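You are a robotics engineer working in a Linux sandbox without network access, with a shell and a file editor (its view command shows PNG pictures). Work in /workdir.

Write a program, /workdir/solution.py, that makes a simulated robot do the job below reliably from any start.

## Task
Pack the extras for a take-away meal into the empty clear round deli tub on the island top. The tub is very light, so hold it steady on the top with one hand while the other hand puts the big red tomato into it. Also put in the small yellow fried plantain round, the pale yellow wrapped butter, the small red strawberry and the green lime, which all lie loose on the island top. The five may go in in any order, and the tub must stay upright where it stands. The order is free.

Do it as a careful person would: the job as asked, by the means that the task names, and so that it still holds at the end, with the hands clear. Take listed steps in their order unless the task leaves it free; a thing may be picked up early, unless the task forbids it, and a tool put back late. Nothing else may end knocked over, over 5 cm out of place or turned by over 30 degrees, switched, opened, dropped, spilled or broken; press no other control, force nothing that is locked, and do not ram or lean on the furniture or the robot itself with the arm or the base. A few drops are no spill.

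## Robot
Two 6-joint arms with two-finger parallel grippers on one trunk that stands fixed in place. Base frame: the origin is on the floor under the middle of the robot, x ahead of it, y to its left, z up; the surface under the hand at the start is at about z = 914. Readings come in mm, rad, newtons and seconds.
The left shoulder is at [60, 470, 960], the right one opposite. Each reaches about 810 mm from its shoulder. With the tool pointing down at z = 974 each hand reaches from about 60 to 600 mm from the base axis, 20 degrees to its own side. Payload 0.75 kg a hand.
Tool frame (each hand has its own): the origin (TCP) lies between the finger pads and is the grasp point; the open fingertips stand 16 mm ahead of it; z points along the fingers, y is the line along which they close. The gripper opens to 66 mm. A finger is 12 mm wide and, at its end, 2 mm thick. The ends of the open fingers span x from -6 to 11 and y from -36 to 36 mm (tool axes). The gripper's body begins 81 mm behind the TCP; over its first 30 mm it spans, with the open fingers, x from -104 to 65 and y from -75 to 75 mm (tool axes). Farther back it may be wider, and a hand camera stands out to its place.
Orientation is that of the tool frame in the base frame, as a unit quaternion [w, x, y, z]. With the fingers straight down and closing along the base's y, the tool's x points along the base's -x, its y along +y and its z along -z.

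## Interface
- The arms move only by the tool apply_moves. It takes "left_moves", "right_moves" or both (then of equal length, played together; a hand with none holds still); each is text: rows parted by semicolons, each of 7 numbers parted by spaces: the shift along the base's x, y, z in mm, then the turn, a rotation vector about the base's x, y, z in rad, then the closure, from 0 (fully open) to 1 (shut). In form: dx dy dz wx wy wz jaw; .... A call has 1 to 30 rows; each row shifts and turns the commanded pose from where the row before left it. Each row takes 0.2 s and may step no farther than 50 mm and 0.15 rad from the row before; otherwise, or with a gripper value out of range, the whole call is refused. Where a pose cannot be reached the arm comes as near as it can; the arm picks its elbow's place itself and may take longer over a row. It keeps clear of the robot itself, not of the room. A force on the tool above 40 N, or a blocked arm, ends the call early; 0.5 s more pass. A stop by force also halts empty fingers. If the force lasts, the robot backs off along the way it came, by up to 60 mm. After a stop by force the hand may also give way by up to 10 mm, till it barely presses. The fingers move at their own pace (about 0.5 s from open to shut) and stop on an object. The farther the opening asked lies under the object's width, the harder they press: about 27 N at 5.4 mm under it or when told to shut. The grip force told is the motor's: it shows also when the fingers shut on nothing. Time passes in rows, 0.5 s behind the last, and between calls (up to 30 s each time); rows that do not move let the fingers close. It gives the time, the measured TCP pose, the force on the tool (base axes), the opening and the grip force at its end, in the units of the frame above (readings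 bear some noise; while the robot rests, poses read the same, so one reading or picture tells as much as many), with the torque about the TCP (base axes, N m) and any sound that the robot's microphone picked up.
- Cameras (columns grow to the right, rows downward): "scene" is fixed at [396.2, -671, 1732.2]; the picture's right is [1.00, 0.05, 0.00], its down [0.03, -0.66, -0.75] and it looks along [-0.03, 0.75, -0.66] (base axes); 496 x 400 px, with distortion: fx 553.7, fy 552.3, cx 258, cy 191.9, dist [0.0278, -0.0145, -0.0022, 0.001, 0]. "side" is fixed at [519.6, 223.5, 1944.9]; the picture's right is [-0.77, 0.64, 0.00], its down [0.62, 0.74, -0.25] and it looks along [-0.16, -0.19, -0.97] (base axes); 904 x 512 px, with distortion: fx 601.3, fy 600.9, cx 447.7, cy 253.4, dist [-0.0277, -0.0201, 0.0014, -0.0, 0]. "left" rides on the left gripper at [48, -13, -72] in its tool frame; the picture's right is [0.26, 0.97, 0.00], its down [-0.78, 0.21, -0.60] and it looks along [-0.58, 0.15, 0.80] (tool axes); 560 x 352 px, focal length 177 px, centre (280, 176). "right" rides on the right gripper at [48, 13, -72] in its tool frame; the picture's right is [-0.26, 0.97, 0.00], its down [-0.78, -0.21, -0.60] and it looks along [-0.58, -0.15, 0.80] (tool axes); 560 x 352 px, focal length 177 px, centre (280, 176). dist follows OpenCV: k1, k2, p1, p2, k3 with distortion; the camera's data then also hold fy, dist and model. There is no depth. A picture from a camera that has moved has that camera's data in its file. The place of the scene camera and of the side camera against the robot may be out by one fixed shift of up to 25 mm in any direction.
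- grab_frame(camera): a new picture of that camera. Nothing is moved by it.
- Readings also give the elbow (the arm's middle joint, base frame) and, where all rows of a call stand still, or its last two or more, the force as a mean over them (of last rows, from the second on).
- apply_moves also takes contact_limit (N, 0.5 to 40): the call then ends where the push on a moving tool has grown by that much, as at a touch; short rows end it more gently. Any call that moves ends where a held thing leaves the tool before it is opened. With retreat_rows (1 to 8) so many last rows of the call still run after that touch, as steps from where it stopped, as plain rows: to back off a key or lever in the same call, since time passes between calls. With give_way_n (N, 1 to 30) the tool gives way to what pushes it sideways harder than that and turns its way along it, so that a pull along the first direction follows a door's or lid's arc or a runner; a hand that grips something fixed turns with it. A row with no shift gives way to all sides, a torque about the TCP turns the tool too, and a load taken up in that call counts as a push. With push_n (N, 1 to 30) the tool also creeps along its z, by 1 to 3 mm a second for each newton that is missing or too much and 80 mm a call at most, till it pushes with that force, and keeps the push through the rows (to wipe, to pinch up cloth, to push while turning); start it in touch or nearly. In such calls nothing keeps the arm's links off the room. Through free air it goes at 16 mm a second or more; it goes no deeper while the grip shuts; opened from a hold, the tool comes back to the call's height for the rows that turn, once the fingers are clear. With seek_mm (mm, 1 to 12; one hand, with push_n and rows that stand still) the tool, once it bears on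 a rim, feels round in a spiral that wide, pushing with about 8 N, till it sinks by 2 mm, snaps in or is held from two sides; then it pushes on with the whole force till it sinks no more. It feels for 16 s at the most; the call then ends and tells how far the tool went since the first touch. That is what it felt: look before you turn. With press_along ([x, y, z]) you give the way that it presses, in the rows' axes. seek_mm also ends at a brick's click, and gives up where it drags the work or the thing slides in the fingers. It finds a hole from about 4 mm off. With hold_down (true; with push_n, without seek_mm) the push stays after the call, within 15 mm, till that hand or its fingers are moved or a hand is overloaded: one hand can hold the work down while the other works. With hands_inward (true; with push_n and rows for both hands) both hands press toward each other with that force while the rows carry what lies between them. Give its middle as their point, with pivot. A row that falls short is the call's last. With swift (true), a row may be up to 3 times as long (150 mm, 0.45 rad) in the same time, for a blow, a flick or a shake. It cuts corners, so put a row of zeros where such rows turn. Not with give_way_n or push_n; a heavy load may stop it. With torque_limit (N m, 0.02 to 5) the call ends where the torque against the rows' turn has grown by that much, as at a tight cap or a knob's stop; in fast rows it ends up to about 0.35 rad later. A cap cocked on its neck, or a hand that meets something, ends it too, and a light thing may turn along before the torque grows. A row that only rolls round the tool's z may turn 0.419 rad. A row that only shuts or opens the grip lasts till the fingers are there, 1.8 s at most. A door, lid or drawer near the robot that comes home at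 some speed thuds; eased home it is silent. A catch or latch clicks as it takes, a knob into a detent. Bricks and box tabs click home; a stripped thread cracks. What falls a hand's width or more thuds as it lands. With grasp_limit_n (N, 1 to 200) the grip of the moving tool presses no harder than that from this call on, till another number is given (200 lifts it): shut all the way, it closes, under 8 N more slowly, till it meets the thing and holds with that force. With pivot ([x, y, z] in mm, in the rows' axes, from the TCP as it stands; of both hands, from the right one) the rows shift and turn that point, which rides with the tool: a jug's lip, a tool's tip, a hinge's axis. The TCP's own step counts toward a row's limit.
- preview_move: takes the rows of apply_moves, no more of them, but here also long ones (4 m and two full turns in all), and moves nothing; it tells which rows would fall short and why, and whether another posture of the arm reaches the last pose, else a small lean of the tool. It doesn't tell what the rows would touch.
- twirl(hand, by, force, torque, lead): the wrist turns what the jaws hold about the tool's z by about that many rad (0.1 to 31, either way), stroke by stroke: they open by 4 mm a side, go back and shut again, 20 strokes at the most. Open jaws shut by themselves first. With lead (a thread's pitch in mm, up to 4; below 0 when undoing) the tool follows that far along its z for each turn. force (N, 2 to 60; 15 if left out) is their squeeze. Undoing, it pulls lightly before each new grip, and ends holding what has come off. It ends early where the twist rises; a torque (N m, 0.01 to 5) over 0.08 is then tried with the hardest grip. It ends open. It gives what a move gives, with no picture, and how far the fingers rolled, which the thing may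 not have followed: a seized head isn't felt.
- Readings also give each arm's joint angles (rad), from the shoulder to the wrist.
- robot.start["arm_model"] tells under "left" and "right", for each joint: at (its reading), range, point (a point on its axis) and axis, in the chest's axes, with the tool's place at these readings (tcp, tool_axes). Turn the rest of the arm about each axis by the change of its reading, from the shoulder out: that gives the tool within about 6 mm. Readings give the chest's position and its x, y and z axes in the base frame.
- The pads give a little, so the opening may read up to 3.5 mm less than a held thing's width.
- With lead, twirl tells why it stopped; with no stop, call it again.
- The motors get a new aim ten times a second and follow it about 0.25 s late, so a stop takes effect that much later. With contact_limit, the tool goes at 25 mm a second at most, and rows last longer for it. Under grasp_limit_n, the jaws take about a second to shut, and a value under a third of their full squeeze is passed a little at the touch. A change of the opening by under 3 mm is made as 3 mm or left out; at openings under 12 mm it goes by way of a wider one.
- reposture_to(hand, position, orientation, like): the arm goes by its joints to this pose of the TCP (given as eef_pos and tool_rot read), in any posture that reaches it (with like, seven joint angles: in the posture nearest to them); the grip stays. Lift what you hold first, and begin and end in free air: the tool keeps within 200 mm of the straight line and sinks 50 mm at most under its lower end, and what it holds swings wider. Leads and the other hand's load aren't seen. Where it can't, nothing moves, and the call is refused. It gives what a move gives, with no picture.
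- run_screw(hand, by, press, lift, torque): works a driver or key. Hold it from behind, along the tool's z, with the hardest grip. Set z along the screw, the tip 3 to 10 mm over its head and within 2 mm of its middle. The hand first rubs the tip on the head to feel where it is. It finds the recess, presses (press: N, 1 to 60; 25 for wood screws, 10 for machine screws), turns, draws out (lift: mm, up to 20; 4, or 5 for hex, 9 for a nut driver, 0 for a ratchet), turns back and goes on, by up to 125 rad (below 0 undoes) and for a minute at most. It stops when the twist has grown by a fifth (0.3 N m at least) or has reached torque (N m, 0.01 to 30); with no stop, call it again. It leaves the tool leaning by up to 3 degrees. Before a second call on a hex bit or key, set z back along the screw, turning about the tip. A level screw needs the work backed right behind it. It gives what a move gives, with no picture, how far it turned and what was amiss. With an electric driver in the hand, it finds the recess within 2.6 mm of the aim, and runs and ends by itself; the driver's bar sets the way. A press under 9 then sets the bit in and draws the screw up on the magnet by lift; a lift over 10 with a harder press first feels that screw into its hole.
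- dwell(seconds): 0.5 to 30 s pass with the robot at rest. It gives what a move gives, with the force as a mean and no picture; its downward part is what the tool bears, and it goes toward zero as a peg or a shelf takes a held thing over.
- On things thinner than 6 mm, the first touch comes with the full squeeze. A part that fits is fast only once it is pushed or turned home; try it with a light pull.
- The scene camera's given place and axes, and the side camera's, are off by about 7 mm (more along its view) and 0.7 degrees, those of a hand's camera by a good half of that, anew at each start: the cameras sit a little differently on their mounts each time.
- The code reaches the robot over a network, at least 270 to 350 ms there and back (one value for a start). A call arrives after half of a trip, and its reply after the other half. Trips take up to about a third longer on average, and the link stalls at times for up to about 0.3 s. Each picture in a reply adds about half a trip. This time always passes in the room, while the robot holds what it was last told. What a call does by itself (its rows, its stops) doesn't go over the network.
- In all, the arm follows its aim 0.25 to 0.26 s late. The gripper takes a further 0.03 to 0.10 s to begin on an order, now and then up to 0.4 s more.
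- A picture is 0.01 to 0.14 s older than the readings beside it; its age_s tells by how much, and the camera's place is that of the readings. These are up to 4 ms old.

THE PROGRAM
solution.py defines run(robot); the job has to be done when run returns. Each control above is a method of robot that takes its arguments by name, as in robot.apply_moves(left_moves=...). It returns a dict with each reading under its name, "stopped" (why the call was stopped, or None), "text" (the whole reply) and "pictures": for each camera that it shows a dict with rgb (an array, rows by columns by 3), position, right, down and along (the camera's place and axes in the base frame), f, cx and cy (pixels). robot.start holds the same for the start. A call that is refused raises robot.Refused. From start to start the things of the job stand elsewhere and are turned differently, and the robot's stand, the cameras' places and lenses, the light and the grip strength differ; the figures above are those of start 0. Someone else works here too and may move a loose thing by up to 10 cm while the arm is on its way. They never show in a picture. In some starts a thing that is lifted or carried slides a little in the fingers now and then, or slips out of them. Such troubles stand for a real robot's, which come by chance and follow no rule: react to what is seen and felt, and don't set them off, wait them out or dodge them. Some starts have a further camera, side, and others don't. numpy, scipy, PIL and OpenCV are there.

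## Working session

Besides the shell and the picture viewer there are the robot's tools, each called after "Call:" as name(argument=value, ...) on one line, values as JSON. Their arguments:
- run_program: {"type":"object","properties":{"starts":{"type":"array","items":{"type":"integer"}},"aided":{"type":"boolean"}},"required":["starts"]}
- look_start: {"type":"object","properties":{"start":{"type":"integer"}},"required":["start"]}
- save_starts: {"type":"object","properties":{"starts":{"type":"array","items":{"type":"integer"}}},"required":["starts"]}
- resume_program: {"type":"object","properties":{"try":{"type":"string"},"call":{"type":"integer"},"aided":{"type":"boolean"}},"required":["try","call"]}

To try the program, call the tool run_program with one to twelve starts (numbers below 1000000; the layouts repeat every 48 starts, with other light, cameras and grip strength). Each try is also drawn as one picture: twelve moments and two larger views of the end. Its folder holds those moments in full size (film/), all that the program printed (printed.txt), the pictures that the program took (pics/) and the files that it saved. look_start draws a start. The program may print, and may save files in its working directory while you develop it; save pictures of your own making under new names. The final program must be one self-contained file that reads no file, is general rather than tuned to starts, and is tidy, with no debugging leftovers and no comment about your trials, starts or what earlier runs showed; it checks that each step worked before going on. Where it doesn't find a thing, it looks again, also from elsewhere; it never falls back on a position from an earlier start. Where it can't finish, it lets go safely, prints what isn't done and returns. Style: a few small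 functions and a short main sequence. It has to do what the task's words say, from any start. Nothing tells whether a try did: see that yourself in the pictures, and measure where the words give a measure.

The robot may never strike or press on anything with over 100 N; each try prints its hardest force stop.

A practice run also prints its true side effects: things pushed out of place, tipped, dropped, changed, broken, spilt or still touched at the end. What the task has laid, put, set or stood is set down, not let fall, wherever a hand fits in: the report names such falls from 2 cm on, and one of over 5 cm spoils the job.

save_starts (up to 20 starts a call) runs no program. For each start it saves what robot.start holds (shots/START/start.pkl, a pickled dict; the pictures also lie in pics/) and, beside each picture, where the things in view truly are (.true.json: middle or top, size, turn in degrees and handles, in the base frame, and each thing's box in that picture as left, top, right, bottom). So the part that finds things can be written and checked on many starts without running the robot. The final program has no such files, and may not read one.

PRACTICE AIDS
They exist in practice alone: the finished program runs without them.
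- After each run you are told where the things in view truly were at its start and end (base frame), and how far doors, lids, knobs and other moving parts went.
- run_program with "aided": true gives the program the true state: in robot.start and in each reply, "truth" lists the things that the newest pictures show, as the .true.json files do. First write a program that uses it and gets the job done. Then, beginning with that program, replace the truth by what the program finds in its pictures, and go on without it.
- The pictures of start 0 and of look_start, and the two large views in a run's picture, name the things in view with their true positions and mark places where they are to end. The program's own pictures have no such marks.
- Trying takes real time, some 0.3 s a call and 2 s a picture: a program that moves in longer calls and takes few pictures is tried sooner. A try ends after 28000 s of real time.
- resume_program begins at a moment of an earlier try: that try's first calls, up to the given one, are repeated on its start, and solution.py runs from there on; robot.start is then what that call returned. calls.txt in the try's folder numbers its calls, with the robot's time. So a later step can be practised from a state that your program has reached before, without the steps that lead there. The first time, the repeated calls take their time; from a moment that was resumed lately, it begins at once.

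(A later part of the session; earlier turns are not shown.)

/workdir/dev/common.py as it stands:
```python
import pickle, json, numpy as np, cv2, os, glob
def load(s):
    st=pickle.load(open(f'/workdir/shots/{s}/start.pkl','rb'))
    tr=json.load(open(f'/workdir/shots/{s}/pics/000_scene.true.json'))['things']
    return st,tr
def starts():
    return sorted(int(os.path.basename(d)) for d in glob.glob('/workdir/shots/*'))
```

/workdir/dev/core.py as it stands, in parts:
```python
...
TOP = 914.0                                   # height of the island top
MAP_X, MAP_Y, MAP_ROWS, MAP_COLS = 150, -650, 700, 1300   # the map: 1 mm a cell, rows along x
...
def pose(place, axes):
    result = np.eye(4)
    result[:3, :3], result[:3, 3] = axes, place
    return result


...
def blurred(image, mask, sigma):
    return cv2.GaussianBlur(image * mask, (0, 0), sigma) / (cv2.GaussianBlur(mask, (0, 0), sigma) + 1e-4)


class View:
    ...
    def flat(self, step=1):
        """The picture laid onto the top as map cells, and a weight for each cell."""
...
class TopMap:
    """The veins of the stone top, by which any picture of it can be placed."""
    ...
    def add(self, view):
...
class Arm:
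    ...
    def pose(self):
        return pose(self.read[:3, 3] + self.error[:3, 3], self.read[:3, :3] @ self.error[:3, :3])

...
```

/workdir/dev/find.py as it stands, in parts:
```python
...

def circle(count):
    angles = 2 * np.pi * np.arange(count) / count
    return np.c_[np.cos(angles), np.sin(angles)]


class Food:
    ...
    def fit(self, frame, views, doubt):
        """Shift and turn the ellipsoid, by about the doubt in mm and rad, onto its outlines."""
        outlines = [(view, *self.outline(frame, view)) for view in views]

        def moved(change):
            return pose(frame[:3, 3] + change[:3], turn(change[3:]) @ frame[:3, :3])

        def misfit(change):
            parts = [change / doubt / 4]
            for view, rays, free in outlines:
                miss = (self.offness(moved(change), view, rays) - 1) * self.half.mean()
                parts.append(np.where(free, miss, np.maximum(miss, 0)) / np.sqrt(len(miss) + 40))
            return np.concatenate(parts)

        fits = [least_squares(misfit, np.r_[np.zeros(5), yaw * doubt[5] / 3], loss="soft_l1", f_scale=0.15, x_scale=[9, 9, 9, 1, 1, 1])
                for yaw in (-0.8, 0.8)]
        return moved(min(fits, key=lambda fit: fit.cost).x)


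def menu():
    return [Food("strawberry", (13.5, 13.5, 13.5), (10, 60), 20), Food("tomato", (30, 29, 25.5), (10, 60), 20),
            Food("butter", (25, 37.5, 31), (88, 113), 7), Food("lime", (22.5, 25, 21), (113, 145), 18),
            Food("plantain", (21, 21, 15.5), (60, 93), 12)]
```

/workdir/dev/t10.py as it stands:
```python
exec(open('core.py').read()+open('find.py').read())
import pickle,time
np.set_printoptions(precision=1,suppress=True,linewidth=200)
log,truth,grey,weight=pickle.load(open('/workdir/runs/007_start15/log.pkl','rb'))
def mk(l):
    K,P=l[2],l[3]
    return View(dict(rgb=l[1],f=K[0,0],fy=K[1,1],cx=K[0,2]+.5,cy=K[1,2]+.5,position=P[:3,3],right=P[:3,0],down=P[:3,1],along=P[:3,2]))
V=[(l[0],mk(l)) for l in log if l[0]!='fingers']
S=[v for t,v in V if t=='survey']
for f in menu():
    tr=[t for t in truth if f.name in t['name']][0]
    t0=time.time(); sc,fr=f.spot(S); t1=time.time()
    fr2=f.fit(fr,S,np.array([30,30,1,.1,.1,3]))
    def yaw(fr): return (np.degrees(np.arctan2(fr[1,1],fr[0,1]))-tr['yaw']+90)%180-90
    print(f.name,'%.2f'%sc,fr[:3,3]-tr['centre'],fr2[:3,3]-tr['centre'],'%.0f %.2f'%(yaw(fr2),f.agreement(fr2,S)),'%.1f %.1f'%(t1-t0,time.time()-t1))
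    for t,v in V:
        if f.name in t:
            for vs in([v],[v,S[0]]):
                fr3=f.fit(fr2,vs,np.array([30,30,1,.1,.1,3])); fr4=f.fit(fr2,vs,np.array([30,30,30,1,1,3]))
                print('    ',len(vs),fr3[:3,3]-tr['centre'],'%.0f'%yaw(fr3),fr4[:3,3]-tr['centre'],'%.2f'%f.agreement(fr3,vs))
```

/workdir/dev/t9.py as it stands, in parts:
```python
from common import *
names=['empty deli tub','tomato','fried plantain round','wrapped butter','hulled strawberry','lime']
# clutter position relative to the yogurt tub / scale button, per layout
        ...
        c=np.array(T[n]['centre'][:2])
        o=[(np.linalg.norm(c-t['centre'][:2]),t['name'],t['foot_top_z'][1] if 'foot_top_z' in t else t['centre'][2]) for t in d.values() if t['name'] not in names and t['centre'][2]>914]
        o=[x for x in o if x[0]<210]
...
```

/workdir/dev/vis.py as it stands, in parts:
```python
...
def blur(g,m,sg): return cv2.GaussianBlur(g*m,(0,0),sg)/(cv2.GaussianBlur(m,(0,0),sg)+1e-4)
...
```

View /tmp/m.png

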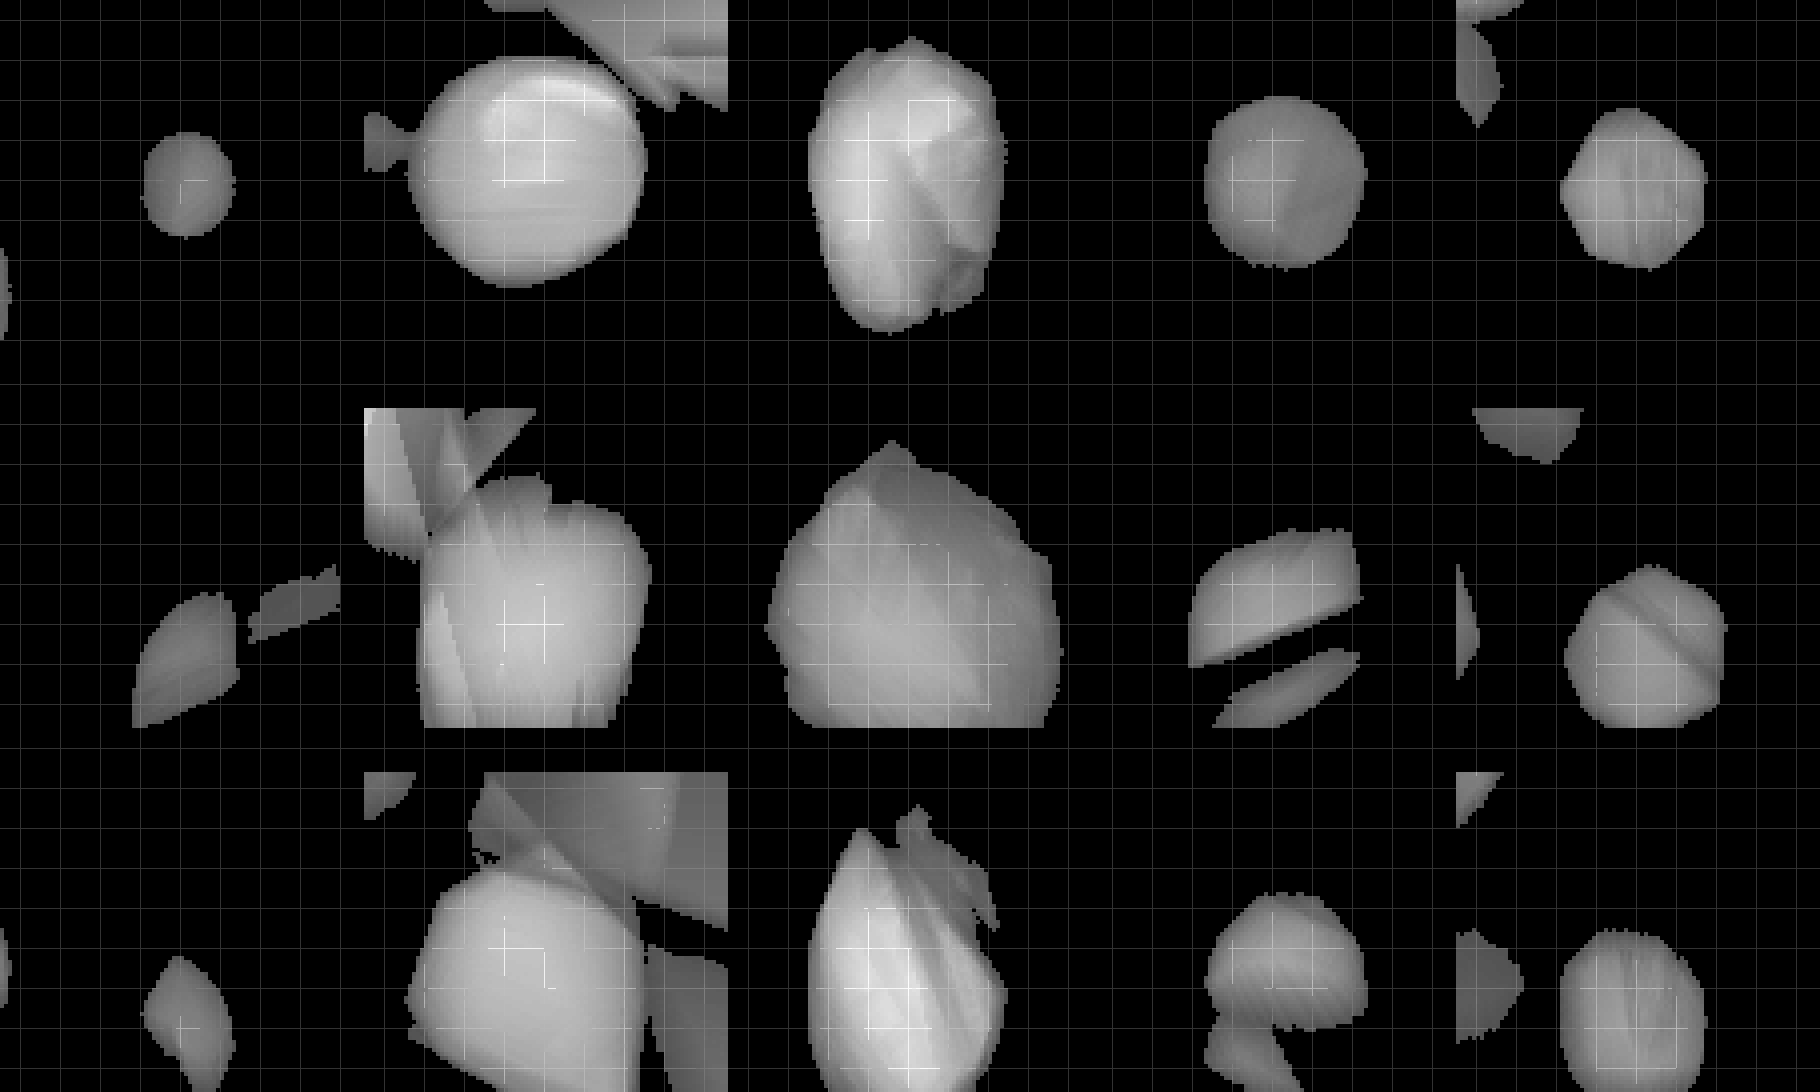

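```bash
cd /workdir/dev; python3 - <<'E'
s=open('find.py').read()
s=s.replace("parts = [change / doubt / 4]","parts = [change / doubt]")
s=s.replace("parts.append(np.where(free, miss, np.maximum(miss, 0)) / np.sqrt(len(miss) + 40))","parts.append(np.arcsinh(np.where(free, miss, np.maximum(miss, 0)) / 1.5) * np.sqrt(8 / (len(miss) + 10)))")
s=s.replace('loss="soft_l1", f_scale=0.15, x_scale=[9, 9, 9, 1, 1, 1])\n                for','x_scale=doubt) for')
s=s.replace('(13.5, 13.5, 13.5)','(12.5, 12.5, 12.5)').replace('(25, 37.5, 31)','(24, 36, 25)').replace('(22.5, 25, 21)','(21.5, 23.5, 20)').replace('(21, 21, 15.5)','(19.5, 19.5, 15)')
s+='''

def tub_evidence(view, top):
    """For each map cell, how well a tub standing there explains where the view differs from the map."""
    grey, weight = view.flat()
    mask = np.float32((weight > 0) & (top.known > 0))
    rest = blurred(grey - top.grey, mask, 1.5)
    sure = cv2.erode(mask, np.ones((5, 5))) / (1 + (cv2.GaussianBlur(top.veins ** 2, (0, 0), 2) / 0.04 ** 2))
    slopes = np.dstack(np.gradient(rest)) * sure[..., None]
    eye = view.pose[:3, 3] - [MAP_X, MAP_Y, TOP]
    evidence = np.zeros((MAP_ROWS, MAP_COLS), np.float32)
    for radius, height in ((RIM_RADIUS, RIM - TOP), (FOOT_RADIUS, 0)):
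        grow = eye[2] / (eye[2] - height)
        warp = np.array([[grow, 0, eye[1] * (1 - grow)], [0, grow, eye[0] * (1 - grow)]])
        level = cv2.warpAffine(slopes, warp, (MAP_COLS, MAP_ROWS), flags=cv2.INTER_LINEAR | cv2.WARP_INVERSE_MAP)
        level = np.pad(np.clip(level, -0.012, 0.012), ((60, 60), (60, 60), (0, 0)))
        for arc in circle(80).reshape(10, 8, 2):
            edge = 0
            for way in np.float32(arc):
                i, j = np.int32(np.round(60 + radius * way))
                edge = edge + level[i:i + MAP_ROWS, j:j + MAP_COLS, 0] * way[0] + level[i:i + MAP_ROWS, j:j + MAP_COLS, 1] * way[1]
            evidence += np.maximum(edge, -0.5 * edge) / 0.04
    return evidence - cv2.blur(evidence, (25, 25))
'''
s=s.replace("def circle","RIM, RIM_RADIUS, FOOT_RADIUS = 992, 55, 44\n\n\ndef circle",1)
open('find.py','w').write(s)
E
sed -i 's/np.array(\[30,30,1,.1,.1,3\])/np.array([15,15,1,.1,.1,3])/g; s/\[30,30,30,1,1,3\]/[15,15,15,.5,.5,3]/' t10.py; python3 t10.py
cat > t12.py <<'E'
exec(open('t10.py').read().split('for f in menu')[0])
top=TopMap()
for v in S: top.add(v)
ims=[]; tot=0
for k,(t,v) in enumerate(V[:12]):
    t0=time.time(); e=tub_evidence(v,top); dt=time.time()-t0
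    i,j=np.unravel_index(e.argmax(),e.shape); m=e.copy(); m[465-MAP_X-12:465-MAP_X+12,122-MAP_Y-12:122-MAP_Y+12]=0
    l=e[465-MAP_X-12:465-MAP_X+13,122-MAP_Y-12:122-MAP_Y+13]
    print(t,i+MAP_X,j+MAP_Y,'%.2f other %.2f'%(l.max(),m.max()),np.array(np.unravel_index(l.argmax(),l.shape))-12,'%.2fs'%dt)
    tot=tot+e
    if k==6: e=tot; print('sum',e.max(),np.unravel_index(e.argmax(),e.shape)+np.array([MAP_X,MAP_Y]))
    ims.append(np.uint8(np.clip(64+e*30,0,255))[130:500,570:970])
cv2.imwrite('/tmp/m.png',np.vstack([np.hstack(ims[i:i+4]) for i in range(0,len(ims),4)]))
E
python3 t12.py
```

```text
strawberry 1.00 [-3.7  0.9 -0.5] [-2.5  0.4 -1.6] -76 0.95 0.1 0.1
     1 [-1.8 -0.5 -1.8] -76 [-1.4 -0.2 -6.6] 1.00
     2 [-1.6 -0.3 -2. ] -76 [-1.6 -0.5 -2.7] 1.00
tomato 0.95 [-2.6 -2.   1.5] [-2.9 -3.9  1.2] 55 0.95 0.0 0.1
     1 [-2.9 -4.5  0.9] 61 [-3.3 -4.9 -3.7] 1.00
     2 [-3.1 -4.   0.8] 48 [-3.4 -3.9 -0.8] 1.00
butter 0.88 [-3.9  0.3 -6. ] [-2.3 -0.7 -6.4] -8 0.90 0.0 0.1
     1 [-1.3 -0.5 -6.3] -4 [-1.7 -0.3 -4.2] 0.97
     2 [-1.4 -0.2 -6.3] -4 [-1.4  0.4 -6.5] 0.94
     1 [-3.6 -1.5 -6.3] -14 [-6.1 -3.4 -0.4] 0.98
     2 [-2.8 -1.5 -6.5] -10 [-2.8 -1.3 -7. ] 0.92
     1 [-1.8 -6.3 -6. ] -4 [ -1.7 -12.6   4.9] 0.95
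     2 [-2.1 -4.1 -6.4] -2 [-1.5 -4.1 -6. ] 0.88
     1 [-2.1 -2.1 -5.8] -0 [-17.4  -4.1  14.8] 0.94
     2 [-2.  -1.6 -6. ] -3 [-1.8 -0.9 -4.9] 0.91
     1 [-5.4 -0.7 -6. ] 4 [-14.3   1.3   3.6] 0.94
     2 [-2.8 -1.3 -6.4] 1 [-1.6 -0.5 -8.2] 0.92
lime 0.96 [-2.2 -2.1  1. ] [-0.3 -1.4  0.8] -69 0.94 0.1 0.1
     1 [ 0.5 -2.3  0.5] 2 [ 0.6 -1.9 -7.3] 1.00
     2 [-0.7 -1.   0.6] -86 [-0.9 -2.2 -1. ] 1.00
plantain 0.98 [-0.3 -0.6  1. ] [-1.8 -2.9  0.7] 12 0.98 0.1 0.1
     1 [-0.4 -1.6  0.6] -0 [-0.1 -1.2 -2.3] 1.00
     2 [-0.5 -1.6  0.7] -28 [-0.4 -1.5  1.3] 1.00
survey 462 119 13.16 other 4.55 [-3 -3] 0.29s
survey 461 118 6.65 other 5.01 [-4 -4] 0.33s
survey 461 119 10.09 other 3.93 [-4 -3] 0.32s
survey 460 118 5.00 other 3.61 [-5 -4] 0.25s
survey 462 118 12.21 other 4.06 [-3 -4] 0.25s
survey 462 118 7.31 other 3.82 [-3 -4] 0.26s
survey 464 121 7.14 other 4.97 [-1 -1] 0.28s
sum 55.665268 [462 118]
empty deli tub 462 119 13.26 other 4.75 [-3 -3] 0.28s
empty deli tub 460 119 6.31 other 4.46 [-5 -3] 0.35s
empty deli tub 461 120 10.35 other 4.10 [-4 -2] 0.36s
empty deli tub 462 118 11.46 other 5.02 [-3 -4] 0.44s
tomato 461 118 5.53 other 3.67 [-4 -4] 0.48s
```

View /tmp/m.png

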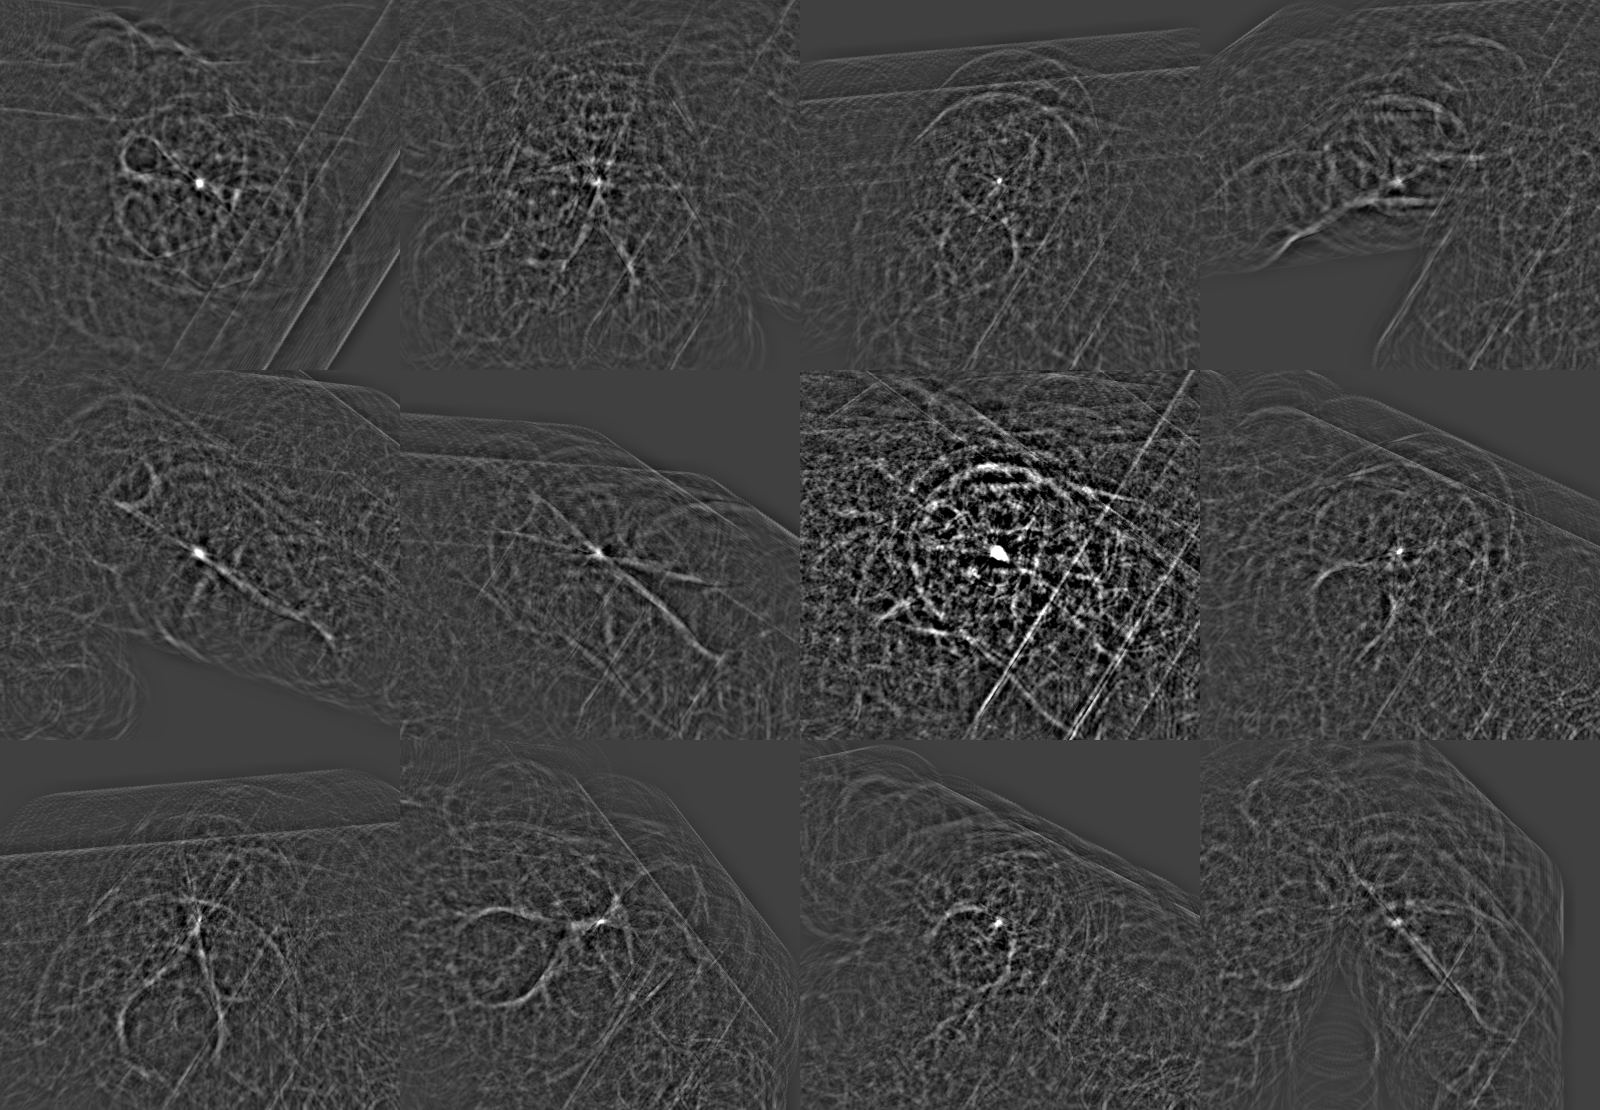

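```bash
cd /workdir/dev; python3 - <<'E'
from common import *
import scipy; print(scipy.__version__, np.__version__, cv2.__version__)
job=('empty deli tub','tomato','fried plantain round','wrapped butter','hulled strawberry','lime')
im=np.full((900,1800,3),255,np.uint8)
for s in range(48):
    st,tr=load(s); T={t['name']:t for t in tr}; tub=np.array(T[job[0]]['centre'][:2])
    for t in tr:
        x,y,z=t['centre']; h=t['foot_top_z'][1]-914
        col=dict(zip(job,[(0,0,0),(0,0,255),(0,160,255),(0,220,220),(200,0,255),(0,180,0)])).get(t['name'])
        if col: cv2.circle(im,(900-int(y),1000-int(x)),5,col,-1)
        elif h>0: cv2.circle(im,(900-int(y),1000-int(x)),int(max(t['size'][:2])/2),(255,0,0) if h>80 else (200,200,160),1)
for x in range(100,1000,100): cv2.putText(im,str(x),(0,1000-x),0,.5,(0,0,0)); im[999-x,:]=150
for y in range(-800,900,100): cv2.putText(im,str(y),(900-y,890),0,.5,(0,0,0)); im[:,900-y]=150
cv2.imwrite('/tmp/m.png',im)
E
```

```text
1.16.1 2.3.5 4.12.0Traceback (most recent call last):
  File "<stdin>", line 8, in <module>
KeyError: 'foot_top_z'
```

View /tmp/m.png

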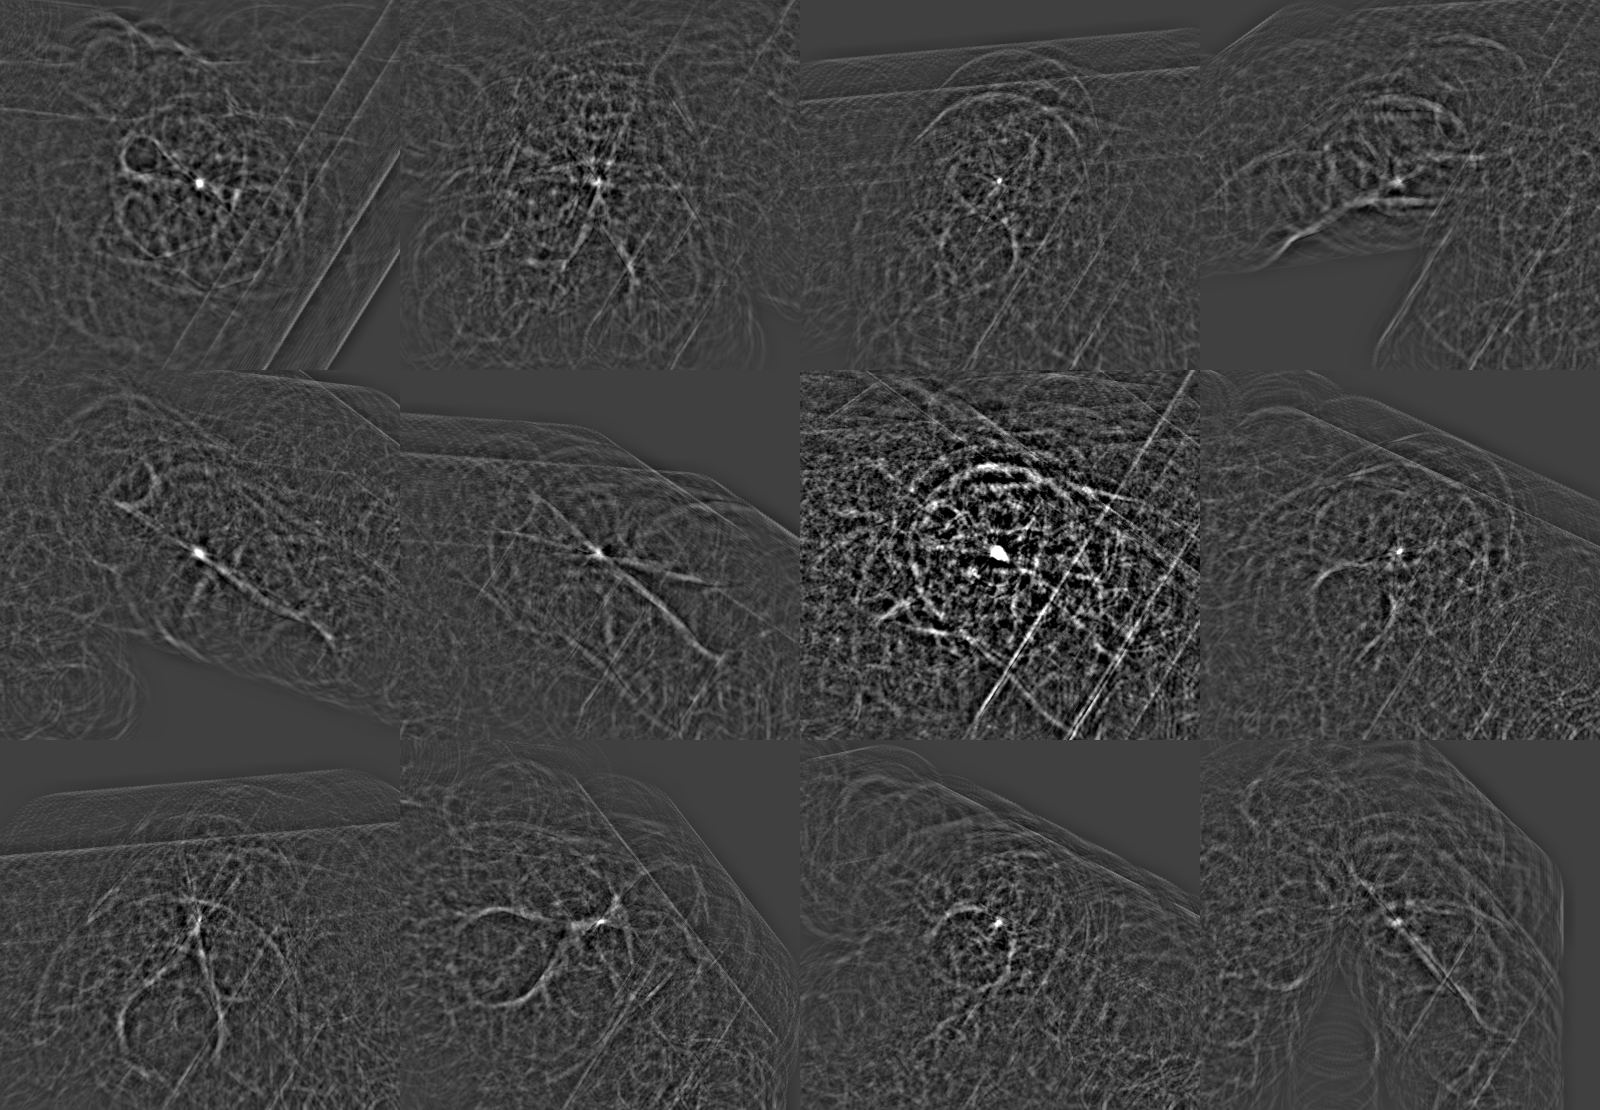

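```bash
cd /workdir/dev; python3 - <<'E'
from common import *
job=('empty deli tub','tomato','fried plantain round','wrapped butter','hulled strawberry','lime')
im=np.full((900,1800,3),255,np.uint8)
for s in range(48):
    st,tr=load(s); T={t['name']:t for t in tr}; tub=np.array(T[job[0]]['centre'][:2])
    for t in tr:
        if 'foot_top_z' not in t: continue
        x,y,z=t['centre']; h=t['foot_top_z'][1]-914
        col=dict(zip(job,[(0,0,0),(0,0,255),(0,160,255),(0,220,220),(200,0,255),(0,180,0)])).get(t['name'])
        if col: cv2.circle(im,(900-int(y),1000-int(x)),5,col,-1)
        elif h>0: cv2.circle(im,(900-int(y),1000-int(x)),int(max(t['size'][:2])/2),(255,0,0) if h>80 else (200,200,160),1)
for x in range(100,1000,100): cv2.putText(im,str(x),(0,1000-x),0,.5,(0,0,0)); im[999-x,:]=150
for y in range(-800,900,100): cv2.putText(im,str(y),(900-y,890),0,.5,(0,0,0)); im[:,900-y]=150
cv2.imwrite('/tmp/m.png',im)
E
```

```text
(no output)
```

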